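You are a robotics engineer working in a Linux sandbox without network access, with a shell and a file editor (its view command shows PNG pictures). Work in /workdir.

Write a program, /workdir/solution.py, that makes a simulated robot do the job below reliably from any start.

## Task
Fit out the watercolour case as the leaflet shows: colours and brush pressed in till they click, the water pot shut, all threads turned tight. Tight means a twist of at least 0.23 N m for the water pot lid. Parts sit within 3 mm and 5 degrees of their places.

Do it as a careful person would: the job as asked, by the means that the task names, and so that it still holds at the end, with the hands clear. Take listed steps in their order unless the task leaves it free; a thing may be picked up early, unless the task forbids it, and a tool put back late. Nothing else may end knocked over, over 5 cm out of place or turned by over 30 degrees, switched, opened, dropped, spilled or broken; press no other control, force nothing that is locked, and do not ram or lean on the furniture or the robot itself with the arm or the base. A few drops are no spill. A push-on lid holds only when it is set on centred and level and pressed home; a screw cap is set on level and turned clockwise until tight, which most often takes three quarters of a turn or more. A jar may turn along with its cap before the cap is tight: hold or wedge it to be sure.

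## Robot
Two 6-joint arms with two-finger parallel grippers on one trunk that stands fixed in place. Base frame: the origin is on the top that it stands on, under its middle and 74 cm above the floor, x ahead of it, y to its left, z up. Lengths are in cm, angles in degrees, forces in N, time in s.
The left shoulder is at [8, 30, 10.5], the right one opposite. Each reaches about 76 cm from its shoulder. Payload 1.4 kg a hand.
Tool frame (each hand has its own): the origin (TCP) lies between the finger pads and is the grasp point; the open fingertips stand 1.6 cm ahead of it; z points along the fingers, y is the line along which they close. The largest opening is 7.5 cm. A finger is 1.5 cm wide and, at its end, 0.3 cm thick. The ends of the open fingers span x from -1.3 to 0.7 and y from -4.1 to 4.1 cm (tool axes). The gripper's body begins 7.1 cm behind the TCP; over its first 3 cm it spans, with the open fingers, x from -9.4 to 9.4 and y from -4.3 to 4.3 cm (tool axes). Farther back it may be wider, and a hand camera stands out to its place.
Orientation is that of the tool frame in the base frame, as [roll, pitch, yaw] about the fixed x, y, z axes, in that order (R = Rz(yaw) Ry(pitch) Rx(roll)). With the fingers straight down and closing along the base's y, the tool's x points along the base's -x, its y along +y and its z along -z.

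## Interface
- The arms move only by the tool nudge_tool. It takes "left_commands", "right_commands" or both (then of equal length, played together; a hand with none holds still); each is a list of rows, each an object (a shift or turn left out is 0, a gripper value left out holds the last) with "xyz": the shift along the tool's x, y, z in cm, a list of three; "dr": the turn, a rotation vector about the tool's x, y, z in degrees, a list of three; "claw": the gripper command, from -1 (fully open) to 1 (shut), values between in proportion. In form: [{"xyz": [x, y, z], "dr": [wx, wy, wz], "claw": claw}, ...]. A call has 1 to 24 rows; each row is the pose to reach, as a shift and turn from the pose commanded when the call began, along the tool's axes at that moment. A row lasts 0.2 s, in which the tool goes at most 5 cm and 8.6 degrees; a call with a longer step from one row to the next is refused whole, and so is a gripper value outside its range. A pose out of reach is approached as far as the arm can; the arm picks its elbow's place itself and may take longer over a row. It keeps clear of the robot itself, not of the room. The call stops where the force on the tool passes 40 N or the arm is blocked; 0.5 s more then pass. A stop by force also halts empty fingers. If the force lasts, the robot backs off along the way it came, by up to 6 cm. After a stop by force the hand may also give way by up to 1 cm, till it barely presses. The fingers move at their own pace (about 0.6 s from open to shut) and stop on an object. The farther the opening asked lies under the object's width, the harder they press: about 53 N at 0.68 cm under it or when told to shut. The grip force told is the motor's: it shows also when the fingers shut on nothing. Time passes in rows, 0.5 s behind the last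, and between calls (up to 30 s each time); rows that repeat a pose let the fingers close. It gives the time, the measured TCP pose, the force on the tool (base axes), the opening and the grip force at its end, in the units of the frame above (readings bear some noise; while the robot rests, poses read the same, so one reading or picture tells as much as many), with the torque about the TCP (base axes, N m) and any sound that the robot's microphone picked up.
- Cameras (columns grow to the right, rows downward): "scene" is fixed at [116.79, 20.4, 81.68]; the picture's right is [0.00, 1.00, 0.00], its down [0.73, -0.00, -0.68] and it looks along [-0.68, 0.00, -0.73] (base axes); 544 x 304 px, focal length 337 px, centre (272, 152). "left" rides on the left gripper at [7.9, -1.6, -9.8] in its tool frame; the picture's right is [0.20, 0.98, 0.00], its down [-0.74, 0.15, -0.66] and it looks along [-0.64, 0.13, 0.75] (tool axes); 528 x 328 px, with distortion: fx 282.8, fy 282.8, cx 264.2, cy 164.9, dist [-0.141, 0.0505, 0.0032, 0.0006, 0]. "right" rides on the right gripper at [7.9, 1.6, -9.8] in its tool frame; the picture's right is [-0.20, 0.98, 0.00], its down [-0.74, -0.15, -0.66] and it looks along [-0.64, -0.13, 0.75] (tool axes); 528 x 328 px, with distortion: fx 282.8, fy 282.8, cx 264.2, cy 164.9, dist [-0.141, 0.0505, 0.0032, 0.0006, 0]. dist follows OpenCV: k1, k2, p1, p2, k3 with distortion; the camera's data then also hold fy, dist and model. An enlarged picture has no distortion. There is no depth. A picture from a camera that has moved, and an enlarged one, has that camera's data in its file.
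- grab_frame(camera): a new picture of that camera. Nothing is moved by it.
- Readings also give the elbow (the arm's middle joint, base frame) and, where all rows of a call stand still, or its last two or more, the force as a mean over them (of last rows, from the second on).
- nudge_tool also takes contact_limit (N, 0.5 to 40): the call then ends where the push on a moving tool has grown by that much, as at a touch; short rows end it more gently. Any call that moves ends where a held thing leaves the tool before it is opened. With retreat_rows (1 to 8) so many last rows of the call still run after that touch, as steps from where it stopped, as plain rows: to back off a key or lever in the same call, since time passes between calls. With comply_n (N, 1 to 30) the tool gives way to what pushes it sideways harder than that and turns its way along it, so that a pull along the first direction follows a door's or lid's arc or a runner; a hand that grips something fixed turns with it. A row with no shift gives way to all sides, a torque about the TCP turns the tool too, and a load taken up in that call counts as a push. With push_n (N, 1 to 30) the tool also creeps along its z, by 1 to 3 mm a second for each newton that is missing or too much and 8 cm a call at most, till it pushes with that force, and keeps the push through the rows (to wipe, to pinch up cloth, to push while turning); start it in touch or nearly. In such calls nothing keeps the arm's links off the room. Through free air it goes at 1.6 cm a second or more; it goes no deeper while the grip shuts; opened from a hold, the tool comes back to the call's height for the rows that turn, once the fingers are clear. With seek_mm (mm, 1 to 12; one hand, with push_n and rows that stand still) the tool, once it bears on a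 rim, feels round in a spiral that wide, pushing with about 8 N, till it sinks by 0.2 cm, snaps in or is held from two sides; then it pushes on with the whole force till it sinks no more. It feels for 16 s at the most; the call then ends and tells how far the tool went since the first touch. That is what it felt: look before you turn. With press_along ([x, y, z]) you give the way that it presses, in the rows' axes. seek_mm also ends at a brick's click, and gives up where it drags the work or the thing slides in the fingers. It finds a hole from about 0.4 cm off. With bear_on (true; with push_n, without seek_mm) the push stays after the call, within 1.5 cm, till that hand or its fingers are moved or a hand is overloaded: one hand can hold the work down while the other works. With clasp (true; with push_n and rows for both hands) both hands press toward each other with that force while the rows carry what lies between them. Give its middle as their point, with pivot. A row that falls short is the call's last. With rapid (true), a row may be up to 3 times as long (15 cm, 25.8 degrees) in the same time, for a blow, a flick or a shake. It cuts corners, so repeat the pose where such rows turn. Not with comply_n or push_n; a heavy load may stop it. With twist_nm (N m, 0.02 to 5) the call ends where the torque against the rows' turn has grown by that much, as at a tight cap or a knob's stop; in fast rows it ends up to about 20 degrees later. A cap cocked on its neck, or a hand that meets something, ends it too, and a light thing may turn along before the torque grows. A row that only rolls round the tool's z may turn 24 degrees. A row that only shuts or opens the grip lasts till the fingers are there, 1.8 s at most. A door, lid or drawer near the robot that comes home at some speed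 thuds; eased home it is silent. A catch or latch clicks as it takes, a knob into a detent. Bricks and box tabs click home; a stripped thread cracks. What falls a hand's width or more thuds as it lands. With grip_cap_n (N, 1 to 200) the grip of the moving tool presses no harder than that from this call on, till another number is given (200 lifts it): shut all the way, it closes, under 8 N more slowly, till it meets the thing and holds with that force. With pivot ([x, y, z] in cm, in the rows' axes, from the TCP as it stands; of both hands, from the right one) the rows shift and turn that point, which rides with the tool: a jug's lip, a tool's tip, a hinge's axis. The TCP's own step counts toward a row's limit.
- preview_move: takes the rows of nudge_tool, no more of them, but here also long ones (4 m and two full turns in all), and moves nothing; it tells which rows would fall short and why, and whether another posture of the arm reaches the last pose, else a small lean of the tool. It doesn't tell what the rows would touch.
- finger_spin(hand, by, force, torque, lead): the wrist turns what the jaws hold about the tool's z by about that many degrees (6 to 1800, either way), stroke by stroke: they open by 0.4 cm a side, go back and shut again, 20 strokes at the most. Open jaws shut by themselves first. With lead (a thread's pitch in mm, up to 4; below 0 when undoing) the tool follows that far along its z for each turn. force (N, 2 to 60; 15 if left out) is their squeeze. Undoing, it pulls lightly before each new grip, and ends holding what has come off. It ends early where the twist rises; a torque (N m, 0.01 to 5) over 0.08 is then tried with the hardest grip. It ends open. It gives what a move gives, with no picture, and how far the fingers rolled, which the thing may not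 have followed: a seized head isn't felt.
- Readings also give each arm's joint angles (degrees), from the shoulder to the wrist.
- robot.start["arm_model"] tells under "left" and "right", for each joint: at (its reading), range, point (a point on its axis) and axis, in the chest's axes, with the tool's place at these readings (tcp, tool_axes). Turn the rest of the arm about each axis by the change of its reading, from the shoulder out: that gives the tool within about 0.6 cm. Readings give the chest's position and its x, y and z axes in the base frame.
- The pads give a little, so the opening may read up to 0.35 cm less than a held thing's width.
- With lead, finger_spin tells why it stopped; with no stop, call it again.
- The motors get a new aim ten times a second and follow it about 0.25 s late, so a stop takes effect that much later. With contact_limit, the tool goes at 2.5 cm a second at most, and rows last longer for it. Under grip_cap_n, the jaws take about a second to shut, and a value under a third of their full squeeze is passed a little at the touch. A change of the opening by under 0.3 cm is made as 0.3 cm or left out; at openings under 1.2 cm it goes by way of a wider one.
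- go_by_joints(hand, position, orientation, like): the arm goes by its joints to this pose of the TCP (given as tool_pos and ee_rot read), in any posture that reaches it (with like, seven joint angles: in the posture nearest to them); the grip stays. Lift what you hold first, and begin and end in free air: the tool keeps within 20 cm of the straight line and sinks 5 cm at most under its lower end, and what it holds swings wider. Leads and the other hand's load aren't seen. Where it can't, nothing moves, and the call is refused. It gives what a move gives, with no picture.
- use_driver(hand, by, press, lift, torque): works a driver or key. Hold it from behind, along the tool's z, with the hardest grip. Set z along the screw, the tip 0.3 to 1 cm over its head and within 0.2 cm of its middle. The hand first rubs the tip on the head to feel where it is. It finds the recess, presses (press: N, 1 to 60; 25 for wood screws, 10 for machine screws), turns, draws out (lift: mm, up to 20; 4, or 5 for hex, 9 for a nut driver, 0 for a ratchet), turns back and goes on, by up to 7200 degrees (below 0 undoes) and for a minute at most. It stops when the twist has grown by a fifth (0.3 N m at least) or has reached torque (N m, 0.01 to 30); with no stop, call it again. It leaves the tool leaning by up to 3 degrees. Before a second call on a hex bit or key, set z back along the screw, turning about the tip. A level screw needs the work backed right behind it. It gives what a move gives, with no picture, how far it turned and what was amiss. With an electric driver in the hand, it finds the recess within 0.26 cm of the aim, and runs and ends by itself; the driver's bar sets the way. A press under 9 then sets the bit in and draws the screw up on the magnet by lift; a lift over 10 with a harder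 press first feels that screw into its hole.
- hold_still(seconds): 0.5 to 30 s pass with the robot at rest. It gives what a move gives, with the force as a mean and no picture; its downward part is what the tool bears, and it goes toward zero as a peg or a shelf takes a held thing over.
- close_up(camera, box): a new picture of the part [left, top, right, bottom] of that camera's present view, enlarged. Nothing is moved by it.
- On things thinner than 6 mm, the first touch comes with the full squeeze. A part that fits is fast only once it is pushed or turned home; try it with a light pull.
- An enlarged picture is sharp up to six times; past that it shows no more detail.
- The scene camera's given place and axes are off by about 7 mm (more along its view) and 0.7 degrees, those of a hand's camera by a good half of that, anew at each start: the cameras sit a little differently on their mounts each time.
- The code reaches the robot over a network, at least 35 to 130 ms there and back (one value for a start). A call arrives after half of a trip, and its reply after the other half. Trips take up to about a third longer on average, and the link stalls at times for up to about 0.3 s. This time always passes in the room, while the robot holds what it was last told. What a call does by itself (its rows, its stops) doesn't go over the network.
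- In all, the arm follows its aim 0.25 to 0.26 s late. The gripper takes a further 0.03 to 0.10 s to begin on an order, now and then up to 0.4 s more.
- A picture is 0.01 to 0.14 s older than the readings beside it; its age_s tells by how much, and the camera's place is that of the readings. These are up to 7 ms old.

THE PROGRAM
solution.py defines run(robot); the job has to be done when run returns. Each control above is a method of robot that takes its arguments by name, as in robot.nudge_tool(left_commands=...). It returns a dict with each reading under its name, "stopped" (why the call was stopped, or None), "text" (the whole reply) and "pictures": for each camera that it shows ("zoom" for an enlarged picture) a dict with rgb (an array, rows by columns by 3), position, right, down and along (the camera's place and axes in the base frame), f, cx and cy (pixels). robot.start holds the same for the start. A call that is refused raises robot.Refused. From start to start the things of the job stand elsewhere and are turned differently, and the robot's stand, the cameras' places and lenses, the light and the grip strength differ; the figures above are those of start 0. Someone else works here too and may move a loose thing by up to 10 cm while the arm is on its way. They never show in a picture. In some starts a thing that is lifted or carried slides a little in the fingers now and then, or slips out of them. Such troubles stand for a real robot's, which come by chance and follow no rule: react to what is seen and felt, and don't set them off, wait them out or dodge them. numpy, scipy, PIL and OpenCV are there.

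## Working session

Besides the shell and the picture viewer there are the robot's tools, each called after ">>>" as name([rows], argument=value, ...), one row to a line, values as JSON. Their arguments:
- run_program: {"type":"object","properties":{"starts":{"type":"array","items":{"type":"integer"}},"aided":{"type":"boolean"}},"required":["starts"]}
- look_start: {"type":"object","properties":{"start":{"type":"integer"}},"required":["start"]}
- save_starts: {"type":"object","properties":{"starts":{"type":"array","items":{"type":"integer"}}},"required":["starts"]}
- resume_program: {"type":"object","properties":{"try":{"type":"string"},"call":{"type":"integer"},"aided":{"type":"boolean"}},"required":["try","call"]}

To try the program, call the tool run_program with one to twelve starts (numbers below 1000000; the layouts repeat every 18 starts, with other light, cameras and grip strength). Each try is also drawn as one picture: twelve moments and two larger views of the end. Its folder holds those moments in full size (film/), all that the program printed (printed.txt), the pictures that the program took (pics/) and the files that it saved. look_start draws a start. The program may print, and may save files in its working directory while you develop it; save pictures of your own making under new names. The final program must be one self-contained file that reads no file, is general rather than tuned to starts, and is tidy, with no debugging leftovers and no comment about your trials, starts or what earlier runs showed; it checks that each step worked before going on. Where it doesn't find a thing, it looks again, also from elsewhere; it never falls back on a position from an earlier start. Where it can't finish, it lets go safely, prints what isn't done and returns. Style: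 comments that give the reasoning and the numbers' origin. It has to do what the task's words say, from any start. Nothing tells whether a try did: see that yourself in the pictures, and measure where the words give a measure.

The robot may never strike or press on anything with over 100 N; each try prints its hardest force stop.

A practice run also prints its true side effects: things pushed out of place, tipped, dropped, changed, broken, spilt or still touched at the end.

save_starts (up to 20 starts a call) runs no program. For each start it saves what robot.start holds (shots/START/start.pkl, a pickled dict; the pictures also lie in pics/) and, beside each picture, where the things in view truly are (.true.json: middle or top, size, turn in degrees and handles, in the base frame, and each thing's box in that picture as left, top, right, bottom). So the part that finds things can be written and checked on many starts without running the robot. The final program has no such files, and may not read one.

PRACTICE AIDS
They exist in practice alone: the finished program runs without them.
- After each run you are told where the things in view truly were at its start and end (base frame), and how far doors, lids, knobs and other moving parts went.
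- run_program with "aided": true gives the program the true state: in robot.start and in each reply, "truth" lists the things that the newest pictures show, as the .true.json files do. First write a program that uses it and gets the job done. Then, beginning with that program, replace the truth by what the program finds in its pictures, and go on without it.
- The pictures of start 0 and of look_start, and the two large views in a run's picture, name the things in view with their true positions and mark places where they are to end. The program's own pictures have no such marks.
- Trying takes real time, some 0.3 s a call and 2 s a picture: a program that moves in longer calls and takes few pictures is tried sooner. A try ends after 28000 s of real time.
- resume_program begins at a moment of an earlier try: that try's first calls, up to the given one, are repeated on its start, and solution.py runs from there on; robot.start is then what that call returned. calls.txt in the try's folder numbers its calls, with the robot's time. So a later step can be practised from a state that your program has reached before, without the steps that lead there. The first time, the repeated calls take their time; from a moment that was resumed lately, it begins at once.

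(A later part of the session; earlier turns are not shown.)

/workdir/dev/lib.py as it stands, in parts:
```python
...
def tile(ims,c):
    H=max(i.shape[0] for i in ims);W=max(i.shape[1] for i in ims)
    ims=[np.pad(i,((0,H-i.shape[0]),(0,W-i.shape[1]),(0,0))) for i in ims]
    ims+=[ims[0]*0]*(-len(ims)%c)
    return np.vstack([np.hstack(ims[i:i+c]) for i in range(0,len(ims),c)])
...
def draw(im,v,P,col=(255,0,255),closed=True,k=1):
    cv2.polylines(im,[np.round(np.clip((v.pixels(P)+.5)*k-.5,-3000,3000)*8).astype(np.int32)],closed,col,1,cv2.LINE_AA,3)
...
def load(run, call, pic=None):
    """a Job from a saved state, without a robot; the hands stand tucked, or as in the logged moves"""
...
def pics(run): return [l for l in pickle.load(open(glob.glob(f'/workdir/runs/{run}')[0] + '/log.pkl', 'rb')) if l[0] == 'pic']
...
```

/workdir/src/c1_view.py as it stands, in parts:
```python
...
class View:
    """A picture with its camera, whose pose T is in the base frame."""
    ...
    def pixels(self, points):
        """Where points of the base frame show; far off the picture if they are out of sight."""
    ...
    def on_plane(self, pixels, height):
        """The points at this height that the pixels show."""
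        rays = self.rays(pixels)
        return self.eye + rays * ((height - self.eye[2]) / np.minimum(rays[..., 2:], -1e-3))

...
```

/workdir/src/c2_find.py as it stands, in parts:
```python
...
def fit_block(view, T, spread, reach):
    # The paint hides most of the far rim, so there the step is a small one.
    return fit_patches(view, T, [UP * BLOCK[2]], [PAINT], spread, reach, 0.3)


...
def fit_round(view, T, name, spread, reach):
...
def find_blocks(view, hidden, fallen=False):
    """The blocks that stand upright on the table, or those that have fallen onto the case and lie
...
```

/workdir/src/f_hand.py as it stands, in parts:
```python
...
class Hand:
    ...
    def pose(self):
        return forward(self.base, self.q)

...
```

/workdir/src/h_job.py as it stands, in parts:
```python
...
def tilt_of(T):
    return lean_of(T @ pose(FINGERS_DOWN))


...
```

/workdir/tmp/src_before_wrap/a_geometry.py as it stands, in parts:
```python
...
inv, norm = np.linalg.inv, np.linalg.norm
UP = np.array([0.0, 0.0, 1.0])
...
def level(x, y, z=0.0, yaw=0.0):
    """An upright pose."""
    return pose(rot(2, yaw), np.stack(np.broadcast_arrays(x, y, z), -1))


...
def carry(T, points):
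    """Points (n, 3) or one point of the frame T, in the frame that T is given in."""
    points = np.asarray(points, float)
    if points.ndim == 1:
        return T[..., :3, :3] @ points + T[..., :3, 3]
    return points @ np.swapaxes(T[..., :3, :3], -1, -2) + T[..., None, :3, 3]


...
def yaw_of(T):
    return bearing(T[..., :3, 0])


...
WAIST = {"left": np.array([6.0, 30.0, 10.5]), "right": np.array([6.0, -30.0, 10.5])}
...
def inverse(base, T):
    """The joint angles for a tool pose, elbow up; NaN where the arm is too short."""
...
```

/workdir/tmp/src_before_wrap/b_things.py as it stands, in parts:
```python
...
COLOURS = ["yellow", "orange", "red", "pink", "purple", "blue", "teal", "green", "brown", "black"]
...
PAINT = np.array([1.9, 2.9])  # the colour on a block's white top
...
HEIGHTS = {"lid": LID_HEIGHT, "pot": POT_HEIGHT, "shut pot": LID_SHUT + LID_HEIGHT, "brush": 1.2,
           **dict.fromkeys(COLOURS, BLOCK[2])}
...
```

>>> run_program(starts=[304,305,306,308,309,311], aided=true)

```text
start 304: the program ran to its end; ended at 810 s after 578 calls; force stops 0; side effects: none; picture: runs/071_start304/film.png
truly, at the start (base frame, cm): watercolour case middle [43.3, -33.7, 1.5], turned -42.0 degrees; water pot middle [59.9, -46.7, 2.2], turned -67.0 degrees; watercolour block middle [21.7, -27.3, 0.8], turned -72.0 degrees; watercolour block middle [30.1, -6.7, 0.8], turned -43.0 degrees; watercolour block middle [38.5, -7.4, 0.8], turned -36.0 degrees; watercolour block middle [48.6, -57.8, 0.8], turned -45.0 degrees; watercolour block middle [37.4, -14.0, 0.8], turned -26.0 degrees; watercolour block middle [63.1, -61.6, 0.8], turned -31.0 degrees; watercolour block middle [28.3, -12.4, 0.8], turned -41.0 degrees; watercolour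 block middle [21.8, -19.7, 0.8], turned -20.0 degrees; watercolour block middle [40.4, -52.0, 0.8], turned -50.0 degrees; watercolour block middle [9.8, -15.6, 0.8], turned -33.0 degrees; water pot lid middle [68.7, -50.3, 0.7], turned 126.0 degrees; travel brush middle [59.0, -31.7, 1.8], turned -42.0 degrees; etching press drive gear middle [44.0, 36.9, 7.0], turned to 0.0 degrees (shut 0.0, open 360.0); etching press roller middle [59.1, 52.0, 16.3], turned to 0.0 degrees (shut 0.0, open 360.0)
truly, at the end (base frame, cm): watercolour case middle [43.3, -33.8, 1.5], turned -42.0 degrees; water pot middle [52.6, -38.7, 3.8], turned 173.0 degrees; watercolour block middle [38.2, -23.2, 1.9], turned -42.0 degrees; watercolour block middle [41.1, -25.8, 1.9], turned 139.0 degrees; watercolour block middle [44.0, -28.4, 1.9], turned -42.0 degrees; watercolour block middle [46.9, -31.1, 1.9], turned -41.0 degrees; watercolour block middle [49.8, -33.7, 1.9], turned -42.0 degrees; watercolour block middle [34.7, -27.1, 1.9], turned -42.0 degrees; watercolour block middle [37.6, -29.7, 1.9], turned 138.0 degrees; watercolour block middle [40.5, -32.3, 1.9], turned -42.0 degrees; watercolour block middle [43.4, -34.9, 1.9], turned -42.0 degrees; watercolour block middle [46.3, -37.5, 1.9], turned 138.0 degrees; water pot lid middle [52.6, -38.7, 5.9], turned 138.0 degrees; travel brush middle [39.5, -37.8, 2.7], turned -42.0 degrees; etching press drive gear middle [44.0, 36.9, 7.0], turned to 0.0 degrees (shut 0.0, open 360.0)
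truly, parts that move: etching press drive gear turns from 0 (shut) to 360 (open) degrees: 0 at the start, 0 to 0 on the way, 0 at the end; etching press roller turns from 0 (shut) to 360 (open) degrees: 0 at the start, 0 to 0 on the way, 0 at the end; etching press bearings slides from 0 (shut) to 4 (open) mm: 0 at the start, 0 to 0 on the way, 0 at the end

== 0 0 survey == 37 48 purple . 37 pick r35 t10 == 69 91 pink . 69 pick r51 t20 == 98 125 red . 98 pick r40 t5 . 138 press_on_top  == 149 182 orange . 149 pick r34 t5 == 172 215 yellow . 172 pick r16 t0 == 193 239 black . 193 pick r15 t10  STOP 194 242.1 stopped in row 13 (right hand): the arm was blocked (arm near the robot's body); the commanded pose is now the measured one
click_in: the arm was stopped: stopped in row 13 (right hand): the arm was blocked (arm near the robot's body); the commanded pose is now the measured one
 . 197 pick r15 t10 . 199 pick r15 t5 . 202 pick r15 t20 . 206 pick r15 t10 . 235 press_on_top  == 245 313 brown . 245 pick r41 t5 == 269 341 green . 269 pick r19 t0 == 298 375 teal . 298 pick r28 t0 == 323 409 blue . 323 pick r65 t50 . 332 set_down blue . 340 pick r31 t0 == 366 467 brush . 366 pick r53 t20
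== 402 509 ready_other_hand . 426 look_at_case 
== 428 561 shut_pot . 428 pick r57 t35 . 436 set_down pot . 443 drag lid [ 69. -50.] t48 [-4.  1.] . 447 search lid . 449 pick r60 t40 . 460 set_down lid . 468 pick r31 t0 . 512 tighten  0.05 0.17 0.21 0.29 0.28 0.35 0.42 0.44 0.45 0.81
== 536 754 seat_pot . 536 set_down shut pot . 543 pick r25 t20 . 556 look_at_case  0.84,-0.26,0.04,-0.40
== 577 806 clear_offAll parts are in place.
calls 578 cpu 58

start 305: the program ran to its end; ended at 781 s after 600 calls; force stops 0; side effects: none; picture: runs/071_start305/film.png
truly, at the start (base frame, cm): watercolour case middle [43.7, -33.8, 1.5], turned -38.0 degrees; water pot middle [60.9, -43.9, 2.2], turned -24.0 degrees; watercolour block middle [21.7, -30.0, 0.8], turned -60.0 degrees; watercolour block middle [23.5, -20.4, 0.8], turned -22.0 degrees; watercolour block middle [23.5, -9.2, 0.8], turned -25.0 degrees; watercolour block middle [46.0, -56.9, 0.8], turned -20.0 degrees; watercolour block middle [25.7, -13.2, 0.8], turned -47.0 degrees; watercolour block middle [72.9, -55.5, 0.8], turned -76.0 degrees; watercolour block middle [15.3, -21.8, 0.8], turned -24.0 degrees; watercolour block middle [46.9, -14.6, 0.8], turned -89.0 degrees; watercolour block middle [41.4, -50.1, 0.8], turned -60.0 degrees; watercolour block middle [20.4, -24.7, 0.8], turned -37.0 degrees; water pot lid middle [61.5, -59.2, 0.7], turned 132.0 degrees; travel brush middle [56.7, -27.2, 1.8], turned -51.0 degrees; etching press drive gear middle [44.0, 36.9, 7.0], turned to 0.0 degrees (shut 0.0, open 360.0); etching press roller middle [59.1, 52.0, 16.3], turned to 0.0 degrees (shut 0.0, open 360.0)
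truly, at the end (base frame, cm): watercolour case middle [43.7, -33.8, 1.5], turned -38.0 degrees; water pot middle [53.1, -38.0, 3.8], turned 117.0 degrees; watercolour block middle [37.9, -23.5, 1.9], turned -38.0 degrees; watercolour block middle [40.9, -26.0, 1.9], turned -38.0 degrees; watercolour block middle [44.0, -28.4, 1.9], turned -38.0 degrees; watercolour block middle [47.0, -30.8, 1.9], turned -37.0 degrees; watercolour block middle [50.1, -33.2, 1.9], turned 142.0 degrees; watercolour block middle [34.6, -27.6, 1.9], turned -39.0 degrees; watercolour block middle [37.7, -30.0, 1.9], turned -38.0 degrees; watercolour block middle [40.7, -32.5, 1.9], turned -38.0 degrees; watercolour block middle [43.8, -34.9, 1.9], turned -39.0 degrees; watercolour block middle [46.9, -37.3, 2.0], turned -38.0 degrees; water pot lid middle [53.1, -38.0, 5.9], turned -92.0 degrees; travel brush middle [40.1, -38.1, 2.7], turned -39.0 degrees; etching press drive gear middle [44.0, 36.9, 7.0], turned to 0.0 degrees (shut 0.0, open 360.0)
truly, parts that move: etching press drive gear turns from 0 (shut) to 360 (open) degrees: 0 at the start, 0 to 0 on the way, 0 at the end; etching press roller turns from 0 (shut) to 360 (open) degrees: 0 at the start, 0 to 0 on the way, 0 at the end

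== 0 0 survey == 36 45 purple . 36 pick r26 t10 . 61 press_on_top  == 70 91 pink . 70 pick r48 t15  . slid 84 pink [-0.44  0.   -0.38  0.   -0.    0.  ]
 == 106 130 red . 106 pick r27 t5 == 130 156 orange . 130 pick r20 t0 == 155 184 yellow . 155 pick r16 t0 == 176 209 black . 176 pick r15 t5   201 235.5 heard: pop
 == 202 237 brown . 202 pick r41 t5 == 236 270 green . 236 pick r44 t10 == 262 298 teal . 262 pick r12 t5 == 291 329 blue . 291 drag blue [ 72. -56.] t60 [-4.  2.] . 298 drag blue [ 69. -54.] t48 [-4.  2.] . 307 pick r64 t50 . 319 set_down blue . 326 pick r31 t0 == 355 415 brush . 355 pick r50 t20  . slid 368 brush [-0.51 -0.04  0.19 -0.17 -1.04 -0.46]

== 416 478 ready_other_hand . 440 look_at_case 
== 442 528 shut_pot . 442 pick r57 t30 . 449 set_down pot . 457 pick r63 t40shut_pot: the fingers don't get round the lid
 . 472 pick r63 t40 . 476 pick r63 t45 . 487 set_down lid . 494 pick r28 t0 . 539 tighten  0.09 0.10 0.20 0.30 0.30 0.34 0.40 0.51
== 558 726 seat_pot . 558 set_down shut pot . 565 pick r28 t20 . 579 look_at_case  0.87,-0.02,0.09,-0.33
== 599 777 clear_offAll parts are in place.
calls 600 cpu 58

start 306: the program ran to its end; ended at 854 s after 615 calls; force stops 0; side effects: none; picture: runs/071_start306/film.png
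truly, at the start (base frame, cm): watercolour case middle [46.6, 30.1, 1.5], turned 45.0 degrees; water pot middle [57.9, 46.5, 2.2], turned 51.0 degrees; watercolour block middle [51.6, 10.6, 0.8], turned 32.0 degrees; watercolour block middle [34.1, 2.2, 0.8], turned 56.0 degrees; watercolour block middle [24.4, 10.3, 0.8], turned 75.0 degrees; watercolour block middle [68.8, 44.0, 0.8], turned 57.0 degrees; watercolour block middle [18.4, 20.9, 0.8], turned 61.0 degrees; watercolour block middle [81.0, 39.8, 0.8], turned 73.0 degrees; watercolour block middle [35.4, 13.5, 0.8], turned 72.0 degrees; watercolour block middle [27.0, 16.9, 0.8], turned 21.0 degrees; watercolour block middle [64.9, 30.8, 0.8], turned 37.0 degrees; watercolour block middle [29.0, -5.3, 0.8], turned 57.0 degrees; water pot lid middle [59.9, 59.4, 0.7], turned -116.0 degrees; travel brush middle [45.1, 46.8, 1.8], turned 47.0 degrees; brush rest middle [44.6, 46.3, 0.9], turned 47.0 degrees; watercolour leaflet middle [29.2, 56.3, 13.3], turned 39.0 degrees
truly, at the end (base frame, cm): watercolour case middle [45.2, 32.8, 1.5], turned 44.0 degrees; water pot middle [50.7, 41.8, 3.8], turned 169.0 degrees; watercolour block middle [34.4, 28.3, 1.9], turned 44.0 degrees; watercolour block middle [37.2, 31.0, 1.9], turned -135.0 degrees; watercolour block middle [39.9, 33.8, 1.9], turned -135.0 degrees; watercolour block middle [42.7, 36.5, 1.9], turned 45.0 degrees; watercolour block middle [45.5, 39.2, 1.9], turned -135.0 degrees; watercolour block middle [38.0, 24.6, 1.9], turned -135.0 degrees; watercolour block middle [40.8, 27.3, 1.9], turned 44.0 degrees; watercolour block middle [43.6, 30.1, 1.9], turned 44.0 degrees; watercolour block middle [46.4, 32.8, 1.9], turned 45.0 degrees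; watercolour block middle [49.2, 35.5, 1.9], turned -136.0 degrees; water pot lid middle [50.7, 41.8, 5.9], turned 89.0 degrees; travel brush middle [49.1, 28.7, 2.7], turned 45.0 degrees; watercolour leaflet middle [29.2, 56.3, 13.3], turned 39.0 degrees; brush rest middle [44.6, 46.3, 0.9], turned 47.0 degrees

== 0 0 survey == 45 61 purple . 45 pick r15 t5 == 76 106 pink . 76 drag pink [69. 44.] t42 [-4. -2.] . 84 pick r60 t45 . 97 set_down pink . 105 pick r34 t5 == 129 177 red . 129 pick r27 t5 == 150 206 orange . 150 pick r40 t5 == 173 237 yellow . 173 pick r50 t15 == 195 264 black . 195 pick r42 t10 == 231 306 brown . 231 pick r59 t40 . 243 set_down brown . 251 pick r31 t5 == 279 366 green . 279 pick r25 t5 == 302 390 teal . 302 pick r34 t0 == 324 414 blue . 324 drag blue [81. 40.] t72 [-2. -3.] . 334 drag blue [79. 37.] t72 [-4. -1.] . 336 drag blue [80. 38.] t72 [-3. -3.] . 347 drag blue [77. 35.] t60 [-4. -0.] . 358 drag blue [73. 35.] t51 [-4. -1.] . 365 drag blue [70. 34.] t48 [-4. -2.] . 373 pick r60 t35 . 376 pick r61 t40 . 387 set_down blue . 394 pick r31 t0 == 423 550 brush . 423 pick r42 t10
== 457 582 ready_other_hand . 481 look_at_case 
== 483 634 shut_pot . 483 pick r55 t25 . 496 set_down pot . 503 pick r61 t40 . 513 set_down lid . 520 pick r34 t0 . 561 tighten  0.07 0.20 0.23 0.31 0.35 0.39 0.42 0.53
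== 581 804 seat_pot . 581 set_down shut pot . 588 pick r25 t15 . 599 look_at_case  0.82,-0.25,0.17,-0.21
== 614 851 clear_offAll parts are in place.
calls 615 cpu 70

start 308: the program ran to its end; ended at 1115 s after 832 calls; force stops 0; side effects: none; picture: runs/071_start308/film.png
truly, at the start (base frame, cm): watercolour case middle [46.8, 27.6, 1.5], turned 29.0 degrees; water pot middle [67.9, 35.3, 2.2], turned 46.0 degrees; watercolour block middle [35.3, 10.6, 0.8], turned 15.0 degrees; watercolour block middle [12.9, 11.9, 0.8], turned 89.0 degrees; watercolour block middle [24.3, 11.7, 0.8], turned 57.0 degrees; watercolour block middle [73.1, 40.8, 0.8], turned 48.0 degrees; watercolour block middle [72.3, 56.2, 0.8], turned 70.0 degrees; watercolour block middle [47.8, 6.5, 0.8], turned 33.0 degrees; watercolour block middle [28.3, 16.2, 0.8], turned 72.0 degrees; watercolour block middle [59.9, 42.0, 0.8], turned 66.0 degrees; watercolour block middle [16.2, 6.7, 0.8], turned 15.0 degrees; water pot lid middle [68.3, 50.9, 0.7], turned -130.0 degrees; travel brush middle [39.2, 40.3, 1.8], turned 49.0 degrees; brush rest middle [38.8, 39.8, 0.9], turned 49.0 degrees; watercolour leaflet middle [31.5, 54.6, 13.3], turned 48.0 degrees
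truly, at the end (base frame, cm): watercolour case middle [46.7, 27.6, 1.5], turned 29.0 degrees; water pot middle [54.3, 34.8, 3.8], turned 131.0 degrees; watercolour block middle [35.0, 26.2, 1.9], turned 29.0 degrees; watercolour block middle [38.4, 28.1, 1.9], turned -151.0 degrees; watercolour block middle [41.8, 30.0, 1.9], turned -151.0 degrees; watercolour block middle [45.2, 31.9, 1.9], turned 30.0 degrees; watercolour block middle [37.6, 21.6, 1.9], turned 30.0 degrees; watercolour block middle [41.0, 23.5, 1.9], turned 29.0 degrees; watercolour block middle [44.4, 25.4, 1.9], turned -151.0 degrees; watercolour block middle [47.8, 27.3, 1.9], turned 29.0 degrees; watercolour block middle [51.2, 29.2, 1.9], turned -151.0 degrees; water pot lid middle [54.3, 34.8, 5.9], turned 27.0 degrees; travel brush middle [49.3, 22.7, 2.7], turned 29.0 degrees; watercolour leaflet middle [29.2, 57.5, 13.3], turned 40.0 degrees; brush rest middle [38.8, 39.8, 0.9], turned 49.0 degrees

== 0 0 survey . 39 search purple == 70 76 purple . 70 pick r14 t10 == 105 119 pink . 107 put_aside pot . 107 pick r62 t45 . 109 pick r60 t40 . 120 set_down pot . 128 drag pink [73. 41.] t51 [-3. -2.] . 139 drag pink [70. 39.] t48 [-4. -1.] . 148 drag pink [67. 38.] t42 [-4. -1.] . 151 drag pink [68. 38.] t42 [-4. -1.] . 160 pick r59 t40 . 162 drag pink [65. 38.] t36 [-3. -1.] . 172 pick r57 t30 == 202 271 red . 202 pick r26 t5 == 226 302 orange . 226 pick r19 t0 == 263 345 yellow . 263 pick r35 t5click_in: the yellow doesn't go into its place
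 == 304 391 black . 304 pick r25 t15 == 328 425 brown . 328 pick r56 t40 . 341 set_down brown . 348 pick r31 t10 == 386 493 green . 386 pick r26 t5 == 414 529 teal . 414 pick r48 t15click_in: the teal doesn't go into its place
 == 461 587 blue . 464 ease_leaflet_back  . 472 drag blue [73. 56.] t66 [-4. -1.] . 485 drag blue [68. 55.] t51 [-4. -1.] . 496 drag blue [65. 54.] t42 [-4. -2.] . 506 pick r60 t45 . 508 pick r61 t50 . 525 set_down blue . 533 pick r31 t0 == 559 732 brush . 559 pick r35 t10click_in: the brush doesn't go into its place

== 647 817 ready_other_hand . 672 look_at_case 
== 675 873 shut_pot . 675 pick r65 t50 . 677 search pot . 692 pick r40 t5 . 700 set_down pot . 708 drag lid [68. 51.] t48 [-4. -2.] . 715 pick r61 t40 . 724 set_down lid . 733 pick r37 t0 . 775 tighten  0.04 0.19 0.22 0.31 0.36 0.40 0.47
== 793 1062 seat_pot . 793 set_down shut pot . 800 pick r25 t20 . 813 look_at_case  0.89,0.27,0.05,-0.20
== 831 1111 clear_offAll parts are in place.
calls 832 cpu 94

start 309: the program ran to its end; ended at 727 s after 548 calls; force stops 0; side effects: none; picture: runs/071_start309/film.png
truly, at the start (base frame, cm): watercolour case middle [43.7, -32.4, 1.5], turned -38.0 degrees; water pot middle [61.6, -29.9, 2.2], turned -56.0 degrees; watercolour block middle [25.0, -39.3, 0.8], turned -52.0 degrees; watercolour block middle [14.2, -17.4, 0.8], turned -64.0 degrees; watercolour block middle [26.5, -5.3, 0.8], turned -68.0 degrees; watercolour block middle [60.6, -47.8, 0.8], turned -29.0 degrees; watercolour block middle [36.5, -8.6, 0.8], turned -70.0 degrees; watercolour block middle [73.4, -51.2, 0.8], turned -77.0 degrees; watercolour block middle [23.8, -16.4, 0.8], turned -47.0 degrees; watercolour block middle [31.5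, -17.1, 0.8], turned -44.0 degrees; watercolour block middle [42.7, -50.0, 0.8], turned -93.0 degrees; watercolour block middle [21.5, -23.2, 0.8], turned -63.0 degrees; water pot lid middle [65.2, -57.7, 0.7], turned 155.0 degrees; travel brush middle [52.7, -18.3, 1.8], turned -19.0 degrees; etching press drive gear middle [44.0, 36.9, 7.0], turned to 0.0 degrees (shut 0.0, open 360.0); watercolour leaflet middle [62.2, -4.5, 13.3], turned -45.0 degrees
truly, at the end (base frame, cm): watercolour case middle [43.7, -32.4, 1.5], turned -38.0 degrees; water pot middle [53.2, -36.5, 3.8], turned 149.0 degrees; watercolour block middle [37.8, -22.2, 1.9], turned -38.0 degrees; watercolour block middle [40.9, -24.6, 1.9], turned -38.0 degrees; watercolour block middle [43.9, -27.0, 1.9], turned 142.0 degrees; watercolour block middle [47.0, -29.4, 1.9], turned -38.0 degrees; watercolour block middle [50.1, -31.8, 1.9], turned 142.0 degrees; watercolour block middle [34.6, -26.3, 1.9], turned -39.0 degrees; watercolour block middle [37.7, -28.7, 1.9], turned -38.0 degrees; watercolour block middle [40.7, -31.1, 1.9], turned -38.0 degrees; watercolour block middle [43.8, -33.5, 1.9], turned -38.0 degrees; watercolour block middle [46.9, -35.9, 1.9], turned -39.0 degrees; water pot lid middle [53.2, -36.5, 5.9], turned 45.0 degrees; travel brush middle [40.1, -36.7, 2.7], turned -38.0 degrees; etching press drive gear middle [44.0, 36.9, 7.0], turned to 0.0 degrees (shut 0.0, open 360.0)
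truly, parts that move: etching press drive gear turns from 0 (shut) to 360 (open) degrees: 0 at the start, 0 to 0 on the way, 0 at the end; etching press roller turns from 0 (shut) to 360 (open) degrees: 0 at the start, 0 to 0 on the way, 0 at the end

== 0 0 survey == 35 44 purple . 35 pick r37 t10 == 75 92 pink . 75 pick r57 t30  . slid 89 pink [-0.28  0.12 -0.17 -0.   -0.    0.  ]
 == 103 122 red . 103 pick r32 t5 == 129 155 orange . 129 pick r15 t0 == 160 186 yellow . 160 pick r21 t0 == 181 211 black . 181 pick r17 t5  . slid 191 black [ 0.13  0.08 -0.02  0.    5.   -0.  ]
 == 211 242 brown . 211 pick r42 t5 == 232 264 green . 232 pick r29 t0 == 254 286 teal . 254 pick r22 t0 == 276 310 blue . 276 drag blue [ 73. -51.] t57 [-4.  1.] . 289 drag blue [ 69. -50.] t48 [-4.  1.] . 298 pick r63 t45 . 308 set_down blue . 315 pick r31 t0 == 338 389 brush . 338 pick r48 t15
== 361 412 ready_other_hand . 385 look_at_case 
== 387 460 shut_pot . 387 pick r56 t30 . 396 set_down pot . 403 pick r66 t45 . 415 set_down lid . 423 pick r31 t0shut_pot: the lid's thread has not taken
 . 492 tighten  0.06 0.18 0.22 0.30 0.37 0.45 0.44 0.64
== 511 680 seat_pot . 511 set_down shut pot . 518 pick r25 t20 . 528 look_at_case  0.79,0.01,0.01,-0.29
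== 547 723 clear_offAll parts are in place.
calls 548 cpu 55

start 311: the program ran to its end; ended at 1569 s after 996 calls; force stops 0; side effects: none; picture: runs/071_start311/film.png
truly, at the start (base frame, cm): watercolour case middle [48.5, 29.7, 1.5], turned 40.0 degrees; water pot middle [58.8, 47.7, 2.2], turned 28.0 degrees; watercolour block middle [51.0, 12.9, 0.8], turned 36.0 degrees; watercolour block middle [18.1, 7.3, 0.8], turned 45.0 degrees; watercolour block middle [20.7, 11.7, 0.8], turned 61.0 degrees; watercolour block middle [71.9, 38.3, 0.8], turned 57.0 degrees; watercolour block middle [74.6, 44.7, 0.8], turned 67.0 degrees; watercolour block middle [46.8, 7.1, 0.8], turned 46.0 degrees; watercolour block middle [37.6, 11.0, 0.8], turned 32.0 degrees; watercolour block middle [62.9, 21.7, 0.8], turned 51.0 degrees; watercolour block middle [40.8, 3.4, 0.8], turned 66.0 degrees; water pot lid middle [65.6, 40.7, 0.7], turned -142.0 degrees; travel brush middle [40.4, 38.6, 1.8], turned 37.0 degrees; brush rest middle [39.8, 38.2, 0.9], turned 37.0 degrees; watercolour leaflet middle [30.6, 54.8, 13.3], turned 35.0 degrees
truly, at the end (base frame, cm): watercolour case middle [48.4, 29.7, 1.5], turned 40.0 degrees; water pot middle [54.5, 38.2, 3.8], turned 139.0 degrees; watercolour block middle [37.3, 26.1, 1.9], turned 39.0 degrees; watercolour block middle [40.2, 28.6, 1.9], turned -140.0 degrees; watercolour block middle [43.2, 31.1, 1.9], turned -140.0 degrees; watercolour block middle [46.2, 33.6, 1.9], turned 40.0 degrees; watercolour block middle [49.2, 36.1, 1.9], turned 40.0 degrees; watercolour block middle [40.6, 22.1, 1.9], turned 40.0 degrees; watercolour block middle [43.6, 24.6, 1.9], turned 40.0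 degrees; watercolour block middle [46.6, 27.1, 1.9], turned 40.0 degrees; watercolour block middle [49.6, 29.6, 1.9], turned 40.0 degrees; watercolour block middle [52.5, 32.1, 1.9], turned 39.0 degrees; water pot lid middle [54.5, 38.2, 5.9], turned 166.0 degrees; travel brush middle [51.9, 25.3, 2.7], turned 41.0 degrees; watercolour leaflet middle [30.6, 54.8, 13.3], turned 35.0 degrees; brush rest middle [39.9, 38.2, 0.9], turned 37.0 degrees
.] t48 [-3. -2.] . 180 search pink . 184 drag pink [70. 34.] t48 [-3. -3.] . 191 drag pink [71. 34.] t48 [-3. -2.] . 195 search pink . 199 drag pink [70. 34.] t48 [-3. -3.] . 206 drag pink [72. 34.] t48 [-3. -2.] . 210 search pink . 214 drag pink [70. 34.] t48 [-3. -3.]click_in: the way leaves the arm's reach
 . 222 drag pink [71. 34.] t48 [-3. -2.] . 227 search pink . 231 drag pink [70. 34.] t48 [-3. -3.] . 238 drag pink [71. 34.] t48 [-3. -2.] . 242 search pink . 246 drag pink [70. 34.] t48 [-3. -3.] . 253 drag pink [72. 34.] t51 [-3. -2.] . 257 search pink . 259 drag pink [70. 34.] t48 [-3. -3.] . 265 drag pink [72. 34.] t48 [-3. -2.] . 269 search pink . 273 drag pink [70. 34.] t48 [-3. -3.] . 280 drag pink [72. 34.] t48 [-3. -2.] . 284 search pink . 288 drag pink [70. 34.] t51 [-3. -3.] . 308 drag pink [68. 32.] t51 [-3. -2.] . 311 drag pink [69. 32.] t48 [-2. -2.] . 319 drag pink [66. 30.] t42 [-3. -2.] . 330 pick r58 t50 . 338 set_down pink  . slid 342 pink [-0.22 -0.14  0.06  0.   -5.    0.  ]
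 . 346 pick r37 t10 == 376 669 red . 376 pick r24 t5 == 400 702 orange . 400 pick r26 t5   423 733.6 heard: pop
 == 425 736 yellow . 425 pick r48 t20 == 453 771 black . 453 pick r44 t20 . 496 press_on_top  == 506 829 brown . 506 pick r58 t40 . 518 set_down brown . 527 pick r25 t15 == 557 897 green . 557 pick r37 t10 == 593 935 teal . 593 pick r47 t15 == 623 968 blue . 623 drag blue [75. 45.] t63 [-1. -3.] . 634 drag blue [74. 43.] t57 [-1. -3.] . 637 drag blue [76. 44.] t63 [-1. -3.] . 650 drag blue [74. 41.] t57 [-2. -3.] . 663 drag blue [73. 39.] t51 [-2. -3.] . 666 drag blue [74. 39.] t57 [-3. -3.] . 675 drag blue [72. 36.] t48 [-3. -3.] . 690 drag blue [70. 34.] t51 [-3. -3.] . 694 drag blue [71. 34.] t48 [-3. -3.] . 702 drag blue [68. 31.] t51 [-3. -3.] . 706 drag blue [70. 31.] t51 [-3. -3.] . 718 drag blue [66. 28.] t51 [-3. -3.] . 725 pick r58 t35 . 728 pick r59 t40 . 732 drag blue [64. 26.] t42 [-3. -2.] . 739 pick r55 t30 . 742 pick r57 t35 . 750 set_down blue . 757 pick r31 t5 == 778 1212 brush . 778 pick r35 t20
== 809 1244 ready_other_hand . 834 look_at_case 
== 836 1297 shut_pot . 836 pick r56 t35 . 848 set_down pot . 855 drag lid [66. 41.] t48 [-4.  2.] . 865 pick r57 t35 . 868 pick r59 t40 . 887 set_down lid . 896 pick r37 t0 . 938 tighten  0.05 0.17 0.28 0.31 0.39 0.42 0.45 0.56
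== 956 1511 seat_pot . 956 set_down shut pot . 963 pick r25 t25 . 975 look_at_case  0.95,-0.25,0.18,0.01
== 995 1564 clear_offAll parts are in place.
calls 996 cpu 91
```

```bash
cd /workdir && cat tmp/tx.py && ./py tmp/tx.py 071_start305 192 203 && ./py tmp/tx.py 071_start311 415 426; grep -l "heard: pop" runs/*/printed.txt; cat tmp/show.py
```

```text
from dev.lib import *
X=pickle.load(open(glob.glob(f'runs/{sys.argv[1]}*/text.pkl')[0],'rb'))
a=list(map(int,sys.argv[2:]))
for lo,hi in zip(a[::2],a[1::2]):
    for x in X:
        if lo<=x[0]<=hi: print(x[0],x[1][:5],x[2],x[8],x[7],'F',x[5],x[6],*x[3])
    print()
192 nudge 225.5 follow [ 46.87 -37.01   4.2 ] F [-4.2, 1.4, -3.2] 3.1
193 grab_ None _logged [ 46.87 -37.01   4.2 ] F None None
194 nudge 227.0 follow [ 46.78 -37.16   4.23] F [6.9, -0.1, 1.7] 3.1
195 grab_ None _logged [ 46.78 -37.16   4.23] F None None
196 nudge 228.5 follow [ 46.71 -37.19   3.49] F [0.9, -0.2, 5.4] 3.1
197 nudge 231.1 bear [ 46.66 -37.17   3.41] F [-0.2, -0.3, 8.4] 3.1
198 nudge 232.1 bear [ 46.67 -37.18   3.28] F [2.6, 0.1, 15.1] 3.1
199 nudge 233.0 bear [ 46.64 -37.18   3.14] F [-1.3, 0.4, 18.4] 3.1 heard: snap
200 nudge 234.1 relax [ 46.71 -37.2    3.32] F [4.1, -0.4, 3.5] 3.1
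201 nudge 235.5 set_opening [ 46.72 -37.2    3.36] F [-0.3, 0.3, 0.0] 4.0 heard: pop
202 nudge 236.8 follow [ 46.84 -37.25   7.96] F [-0.8, -0.9, -2.8] 4.0
203 nudge 238.5 follow [ 41.36 -50.3    6.29] F [-7.1, 4.2, -1.9] 4.79

415 nudge 724.7 follow [40.27 28.27  4.33] F [0.6, -0.8, -3.2] 3.1
416 nudge 725.7 follow [40.28 28.37  4.38] F [-2.9, 0.2, -2.3] 3.1
417 grab_ None _logged [40.28 28.37  4.38] F None None
418 nudge 727.3 follow [40.28 28.34  3.73] F [-0.1, -0.5, 4.4] 3.1
419 nudge 729.7 bear [40.25 28.34  3.48] F [-2.3, -1.4, 8.5] 3.1
420 nudge 730.7 bear [40.23 28.38  3.45] F [-0.9, -0.2, 13.4] 3.1
421 nudge 731.6 bear [40.22 28.37  3.37] F [-1.3, 0.5, 19.6] 3.1
422 nudge 732.6 bear [40.2  28.37  3.34] F [-2.5, 1.1, 24.8] 3.1 heard: snap
423 nudge 733.6 relax [40.21 28.32  3.37] F [0.1, 0.3, 0.7] 3.1 heard: pop
424 nudge 734.6 set_opening [40.22 28.29  3.37] F [-0.3, 0.2, -0.3] 4.0 heard: snap
425 nudge 736.0 follow [40.14 28.3   7.65] F [0.2, 1.0, -3.2] 4.0
426 nudge 740.0 follow [50.25 13.27  6.24] F [-8.7, 2.3, -3.0] 3.7

runs/071_start305/printed.txt
runs/071_start311/printed.txt
from dev.lib import *
# usage: show.py run tag [first last]   (run like 027_start41)
L=[l for l in pickle.load(open(glob.glob(f'runs/{sys.argv[1]}*/log.pkl')[0],'rb')) if l[0]=='pic' and sys.argv[2] in l[4]]
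a,b=(int(x) for x in sys.argv[3:5]) if len(sys.argv)>3 else (0,12)
ims=[]
for k,l in enumerate(L[a:b]):
    im=l[1]['rgb'].copy(); cv2.putText(im,'%d t%.0f'%(a+k,l[9]),(4,16),0,0.6,(255,0,0),2); ims.append(im)
print(len(L));wr(tile(ims,3))
```

```bash
cd /workdir && cat > tmp/sounds.py <<'EOF'
import pickle,glob,collections
c=collections.Counter()
for f in glob.glob('runs/*/text.pkl'):
    for x in pickle.load(open(f,'rb')):
        for l in x[3]: c[l]+=1
        if len(x[3])>1: c['multi']+=1
print(c)
EOF
./py tmp/sounds.py; head -c 1500 runs/071_start311/printed.txt; echo; ./py tmp/tx.py 071_start311 184 200 | cut -c1-110
cat > tmp/q30.py <<'EOF'
from dev.lib import *
L=[l for l in pics(sys.argv[1]) if l[4]==sys.argv[2]]
for k,l in enumerate(L[:int(sys.argv[3])]):
    n=sys.argv[2]; T=l[5].get(n); 
    tr=[t for t in (l[10] or []) if 'block' in t['name'] and T is not None and norm(np.array(t['centre'][:2])-T[:2,3])<6]
    print(k,l[9],'hand',l[2][:3,3],'t%.0f'%tilt_of(l[2]),'thought',None if T is None else T[:2,3],[(t['centre'],t['yaw'],t['tilt']) for t in tr])
EOF
./py tmp/q30.py 071_start311 pink 22
```

```text
Counter({'heard: snap': 462, 'heard: pop': 2})

== 0 0 survey . 35 search purple == 52 68 purple . 52 pick r25 t15 == 76 98 pink . 76 drag pink [72. 38.] t48 [-1. -2.] . 79 search pink . 82 drag pink [72. 39.] t48 [-1. -2.] . 96 drag pink [71. 36.] t48 [-2. -2.] . 99 search pink . 102 drag pink [72. 37.] t48 [-2. -2.] . 114 drag pink [70. 34.] t51 [-3. -2.] . 118 drag pink [71. 34.] t48 [-3. -2.] . 122 search pink . 126 drag pink [70. 34.] t48 [-3. -3.] . 133 drag pink [72. 34.] t48 [-3. -2.] . 137 search pink . 141 drag pink [70. 34.] t48 [-3. -3.] . 148 drag pink [72. 34.] t48 [-3. -2.] . 152 search pink . 156 drag pink [70. 34.] t48 [-3. -3.] . 161 drag pink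 [71. 34.] t48 [-3. -2.] . 165 search pink . 169 drag pink [70. 34.] t48 [-3. -3.] . 176 drag pink [72. 34.] t48 [-3. -2.] . 180 search pink . 184 drag pink [70. 34.] t48 [-3. -3.] . 191 drag pink [71. 34.] t48 [-3. -2.] . 195 search pink . 199 drag pink [70. 34.] t48 [-3. -3.] . 206 drag pink [72. 34.] t48 [-3. -2.] . 210 search pink . 214 drag pink [70. 34.] t48 [-3. -3.]click_in: the way leaves the arm's reach
 . 222 drag pink [71. 34.] t48 [-3. -2.] . 227 search pink . 231 drag pink [70. 34.] t48 [-3. -3.] . 238 drag pink [71. 34.] t48 [-3. -2.] . 242 search pink . 246 drag pink [70. 34.] t48 [-3. -3.] . 253 drag pink [72. 34.] t51 [-3. -2.] . 257 search pink . 259 drag pink [70. 34.] t48 [-3. -3.] . 265 drag pink [72. 34.] t48 [-3. -2.] . 269 search pink . 273 drag pink [70. 34.] t48 [-3. -3.] . 280 drag pink [72. 34.] t48 [-3. -2.] . 284 search pink . 288 drag
184 grab_ None _logged [63.19 27.52 13.56] F None None
185 go_by 319.9 command [63.21 27.49 13.59] F [0.2, 1.2, 0.2] 0.0
186 nudge 325.4 follow [68.2  33.96  6.23] F [-11.6, 0.1, -1.7] 0.0
187 nudge 328.4 follow [71.41 35.4   6.33] F [-6.3, -1.2, 0.5] 0.0
188 hold_ 331.0 travel [71.45 35.43  6.32] F [-5.3, 0.1, 0.8] 0.0
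189 go_by 331.8 reaches [71.36 35.46  6.17] F [-4.3, -0.5, -0.8] 0.0
190 previ None hover [71.36 35.46  6.17] F None None
191 grab_ None _logged [71.36 35.46  6.17] F None None
192 nudge 337.6 follow [73.4  35.92 16.52] F [-4.6, -0.8, -0.8] 0.0
193 nudge 341.3 follow [73.3  35.15  6.43] F [-0.7, 0.1, 2.4] 0.0
194 previ None hover [73.3  35.15  6.43] F None None
195 grab_ None _logged [73.3  35.15  6.43] F None None
196 nudge 347.0 follow [63.22 27.49 13.61] F [6.5, 0.3, 0.2] 0.0
197 nudge 347.8 follow [63.2  27.49 13.61] F [5.9, -0.2, 0.3] 0.0
198 hold_ 350.4 travel [63.15 27.48 13.59] F [7.2, 0.2, 0.4] 0.0
199 grab_ None _logged [63.15 27.48 13.59] F None None
200 go_by 351.8 command [63.22 27.45 13.68] F [1.7, 0.4, 0.1] 0.0

0 102.2 hand [72.77 39.41  6.24] t48 thought [71.72 38.31] [([71.9, 38.3, 0.8], 57.0, 0)]
1 110.2 hand [64.1  31.37 14.12] t48 thought None []
2 121.5 hand [72.1  39.67  4.9 ] t45 thought [72.01 38.59] [([71.9, 38.3, 0.8], 57.0, 0)]
3 136.5 hand [72.44 37.75  5.78] t48 thought [71.26 36.45] [([71.4, 36.4, 0.8], 59.0, 0)]
4 144.3 hand [63.54 29.63 14.07] t48 thought None []
5 154.3 hand [72.24 37.72  5.04] t46 thought [71.54 36.62] [([71.4, 36.4, 0.8], 59.0, 0)]
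6 172.0 hand [71.35 35.18  6.87] t52 thought [69.83 34.37] [([70.1, 34.1, 0.8], 63.0, 0)]
7 181.6 hand [73.25 35.33  6.28] t48 thought [71.37 33.99] [([70.1, 34.1, 0.8], 63.0, 0)]
8 190.8 hand [63.17 27.5  13.74] t47 thought None []
9 204.6 hand [71.67 35.23  6.18] t47 thought [70.28 34.33] [([70.1, 34.1, 0.8], 63.0, 0)]
10 214.2 hand [73.64 34.78  5.29] t47 thought [72.04 33.85] [([70.1, 34.1, 0.8], 63.0, 0)]
11 224.5 hand [63.98 27.47 13.79] t47 thought None []
12 237.6 hand [71.51 35.2   6.34] t47 thought [70.28 34.34] [([70.1, 34.1, 0.8], 63.0, 0)]
13 247.3 hand [73.46 34.8   6.02] t48 thought [71.7 33.9] [([70.1, 34.1, 0.8], 63.0, 0)]
14 257.2 hand [63.46 27.44 13.71] t47 thought None []
15 266.9 hand [71.14 35.18  5.69] t46 thought [70.2  34.28] [([70.1, 34.1, 0.8], 63.0, 0)]
16 276.6 hand [73.3  35.09  5.92] t48 thought [71.42 33.91] [([70.1, 34.1, 0.8], 63.0, 0)]
17 286.0 hand [63.2  27.35 13.59] t47 thought None []
18 299.0 hand [71.29 35.29  6.04] t47 thought [70.19 34.28] [([70.1, 34.1, 0.8], 63.0, 0)]
19 308.9 hand [73.27 35.06  5.57] t47 thought [71.51 33.94] [([70.1, 34.1, 0.8], 63.0, 0)]
20 318.4 hand [63.19 27.52 13.56] t47 thought None []
21 331.8 hand [71.36 35.46  6.17] t47 thought [70.26 34.32] [([70.1, 34.1, 0.8], 63.0, 0)]
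```

```bash
cd /workdir && cat > tmp/q31.py <<'EOF'
from dev.lib import *
L=[l for l in pics(sys.argv[1]) if l[4]==sys.argv[2]]
ims=[]
for k in map(int,sys.argv[3:]):
    l=L[k]; v=View(l[1]); im=l[1]['rgb'].copy()
    for t in l[10]:
        if 'block' in t['name']:
            T=level(*t['centre'][:2],0,t['yaw']); c=np.array([[-1,-1],[1,-1],[1,1],[-1,1]])*PAINT/2
            draw(im,v,carry(T,np.c_[c,[1.6]*4]))
    print(k,'eye',v.eye,[(n,T[:2,3],round(m,1)) for n,T,m in find_blocks(v,lambda p:False)], inverse(pose(p=WAIST['left']),l[2]))
    cv2.putText(im,str(k),(4,16),0,0.6,(255,0,0),2); ims.append(im)
wr(tile(ims,3))
EOF
./py tmp/q31.py 071_start311 pink 0 2 6 7 8 9
```

```text
0 eye [70.72 28.78 14.37] [] [   8.22   55.72   54.95   22.53  -13.71 -102.82]
2 eye [70.54 29.1  13.23] [('blue', array([75.49, 45.32]), np.float64(0.1))] [   8.54   56.84   53.57   25.98  -13.61 -102.78]
6 eye [59.69 39.89 11.91] [('pink', array([71.37, 33.99]), np.float64(0.6))] [ -3.74  57.22  52.79  20.89 -19.13  73.4 ]
7 eye [69.7  25.05 14.36] [] [  5.81  55.88  54.63  21.92  -9.65 -98.5 ]
8 eye [59.69 17.44 22.11] [('brown', array([63.03, 21.89]), np.float64(0.2)), ('purple', array([48.67, 37.28]), np.float64(0.1)), ('blue', array([74.79, 45.12]), np.float64(0.1)), ('pink', array([70.28, 34.33]), np.float64(0.3))] [  -2.61   26.98   85.69   21.84  -14.68 -105.39]
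9 eye [61.24 41.5  12.13] [('pink', array([72.04, 33.85]), np.float64(0.5))] [ -2.06  58.45  49.01  26.81 -11.63  79.45]
```

View /workdir/tmp/a.png

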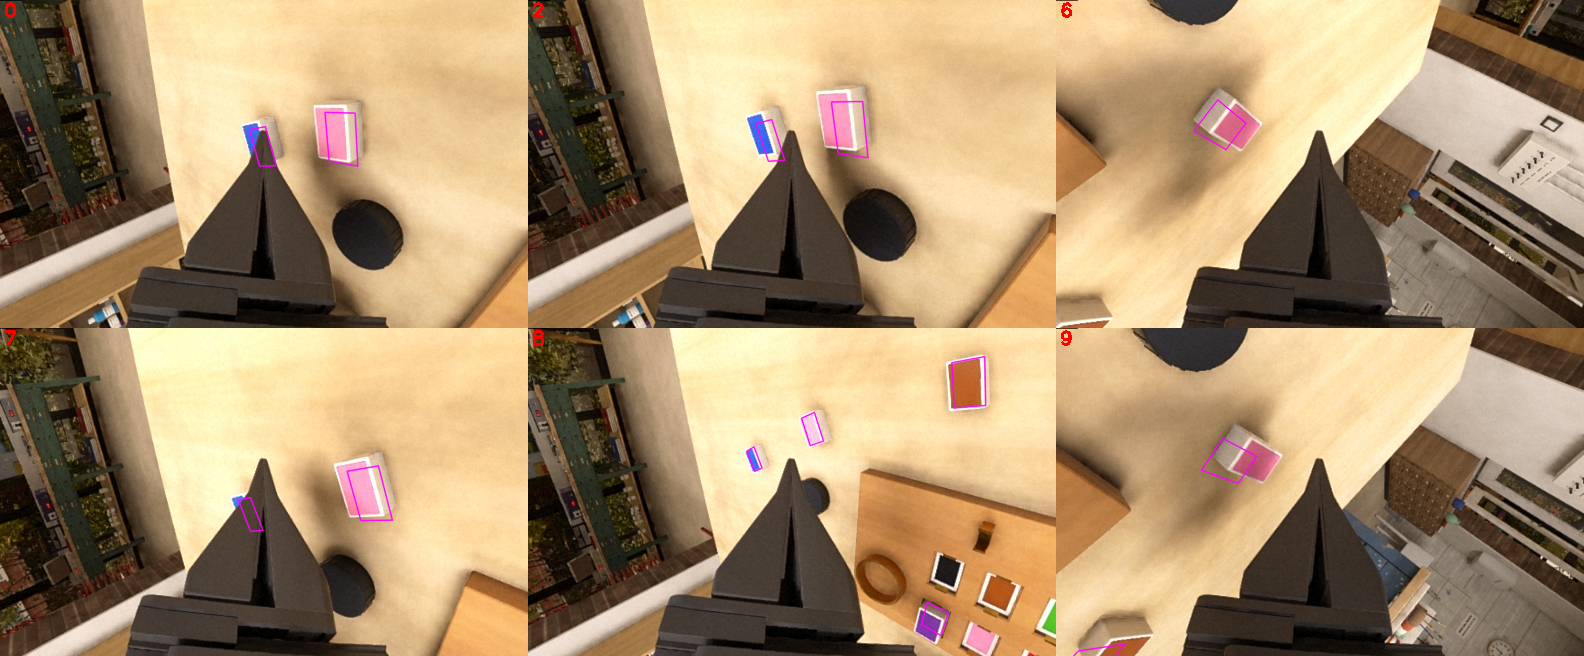

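```bash
cd /workdir && cat > tmp/q32.py <<'EOF'
from dev.lib import *
R=[]
for f in sorted(glob.glob('runs/0[67]*/log.pkl')):
    L=[l for l in pickle.load(open(f,'rb')) if l[0]=='pic' and len(l)>10 and l[10]]
    if len(L)<60: continue
    run=f.split('/')[1]
    for k,l in enumerate(L):
        n=l[4] if l[4] in COLOURS else None
        names=[n] if n else ['lid','pot'] if l[4]=='shut_pot' else []
        for n in names:
            if l[8] or n not in l[5]: continue
            T=l[5][n]; v=View(l[1])
            if norm(l[2][:2,3]-T[:2,3])>4 or l[2][2,3]>11 or T[2,3]>0.3: continue
            side='left' if norm(l[5]['case'][:3,3]-WAIST['left'])<norm(l[5]['case'][:3,3]-WAIST['right']) else 'right'
            r=norm(T[:2,3]-WAIST[side][:2]); best=None
            for z in (0,1,-1):
                top=v.on_plane(v.pixels(carry(T,UP*HEIGHTS[n])),HEIGHTS[n]+z); G=level(top[0],top[1],z,yaw_of(T))
                fit=fit_block(v,G,(1,1,1,1,1,8),20) if n in COLOURS else fit_round(v,G,n,(1,1,1,0,0,0),20)
                if best is None or fit.share>best.share: best=fit
            R.append((run,k,n,r,tilt_of(l[2]),best.share,best.T[2,3]))
pickle.dump(R,open('tmp/z.pkl','wb'))
for kind in (COLOURS,['lid'],['pot']):
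  for lo,hi in ((0,25),(25,40),(40,50),(50,58),(58,64),(64,70),(70,90)):
    a=np.array([x[5:] for x in R if lo<=x[3]<hi and x[2] in kind])
    if len(a):
        z=a[a[:,0]>0.75,1]
        if len(z): print(kind[0],lo,hi,len(a),len(z),'z mean %.2f sd %.2f min %.2f max %.2f'%(z.mean(),z.std(),z.min(),z.max()))
EOF
timeout 570 ./py tmp/q32.py
```

```text
yellow 0 25 74 72 z mean -0.02 sd 0.10 min -0.22 max 0.22
yellow 25 40 125 124 z mean -0.01 sd 0.08 min -0.24 max 0.23
yellow 40 50 46 38 z mean -0.00 sd 0.10 min -0.23 max 0.22
yellow 50 58 57 36 z mean 0.05 sd 0.08 min -0.11 max 0.23
yellow 58 64 49 41 z mean 0.09 sd 0.13 min -0.19 max 0.38
yellow 64 70 69 59 z mean 0.14 sd 0.17 min -0.34 max 0.40
yellow 70 90 21 20 z mean 0.13 sd 0.20 min -0.15 max 0.63
lid 25 40 25 25 z mean -0.03 sd 0.05 min -0.17 max 0.07
lid 50 58 8 4 z mean 0.02 sd 0.13 min -0.11 max 0.22
lid 58 64 13 11 z mean -0.00 sd 0.10 min -0.16 max 0.16
lid 64 70 7 6 z mean -0.07 sd 0.06 min -0.13 max 0.05
pot 25 40 1 1 z mean 0.04 sd 0.00 min 0.04 max 0.04
pot 40 50 2 2 z mean 0.12 sd 0.04 min 0.07 max 0.16
pot 50 58 9 7 z mean 0.05 sd 0.15 min -0.24 max 0.24
```

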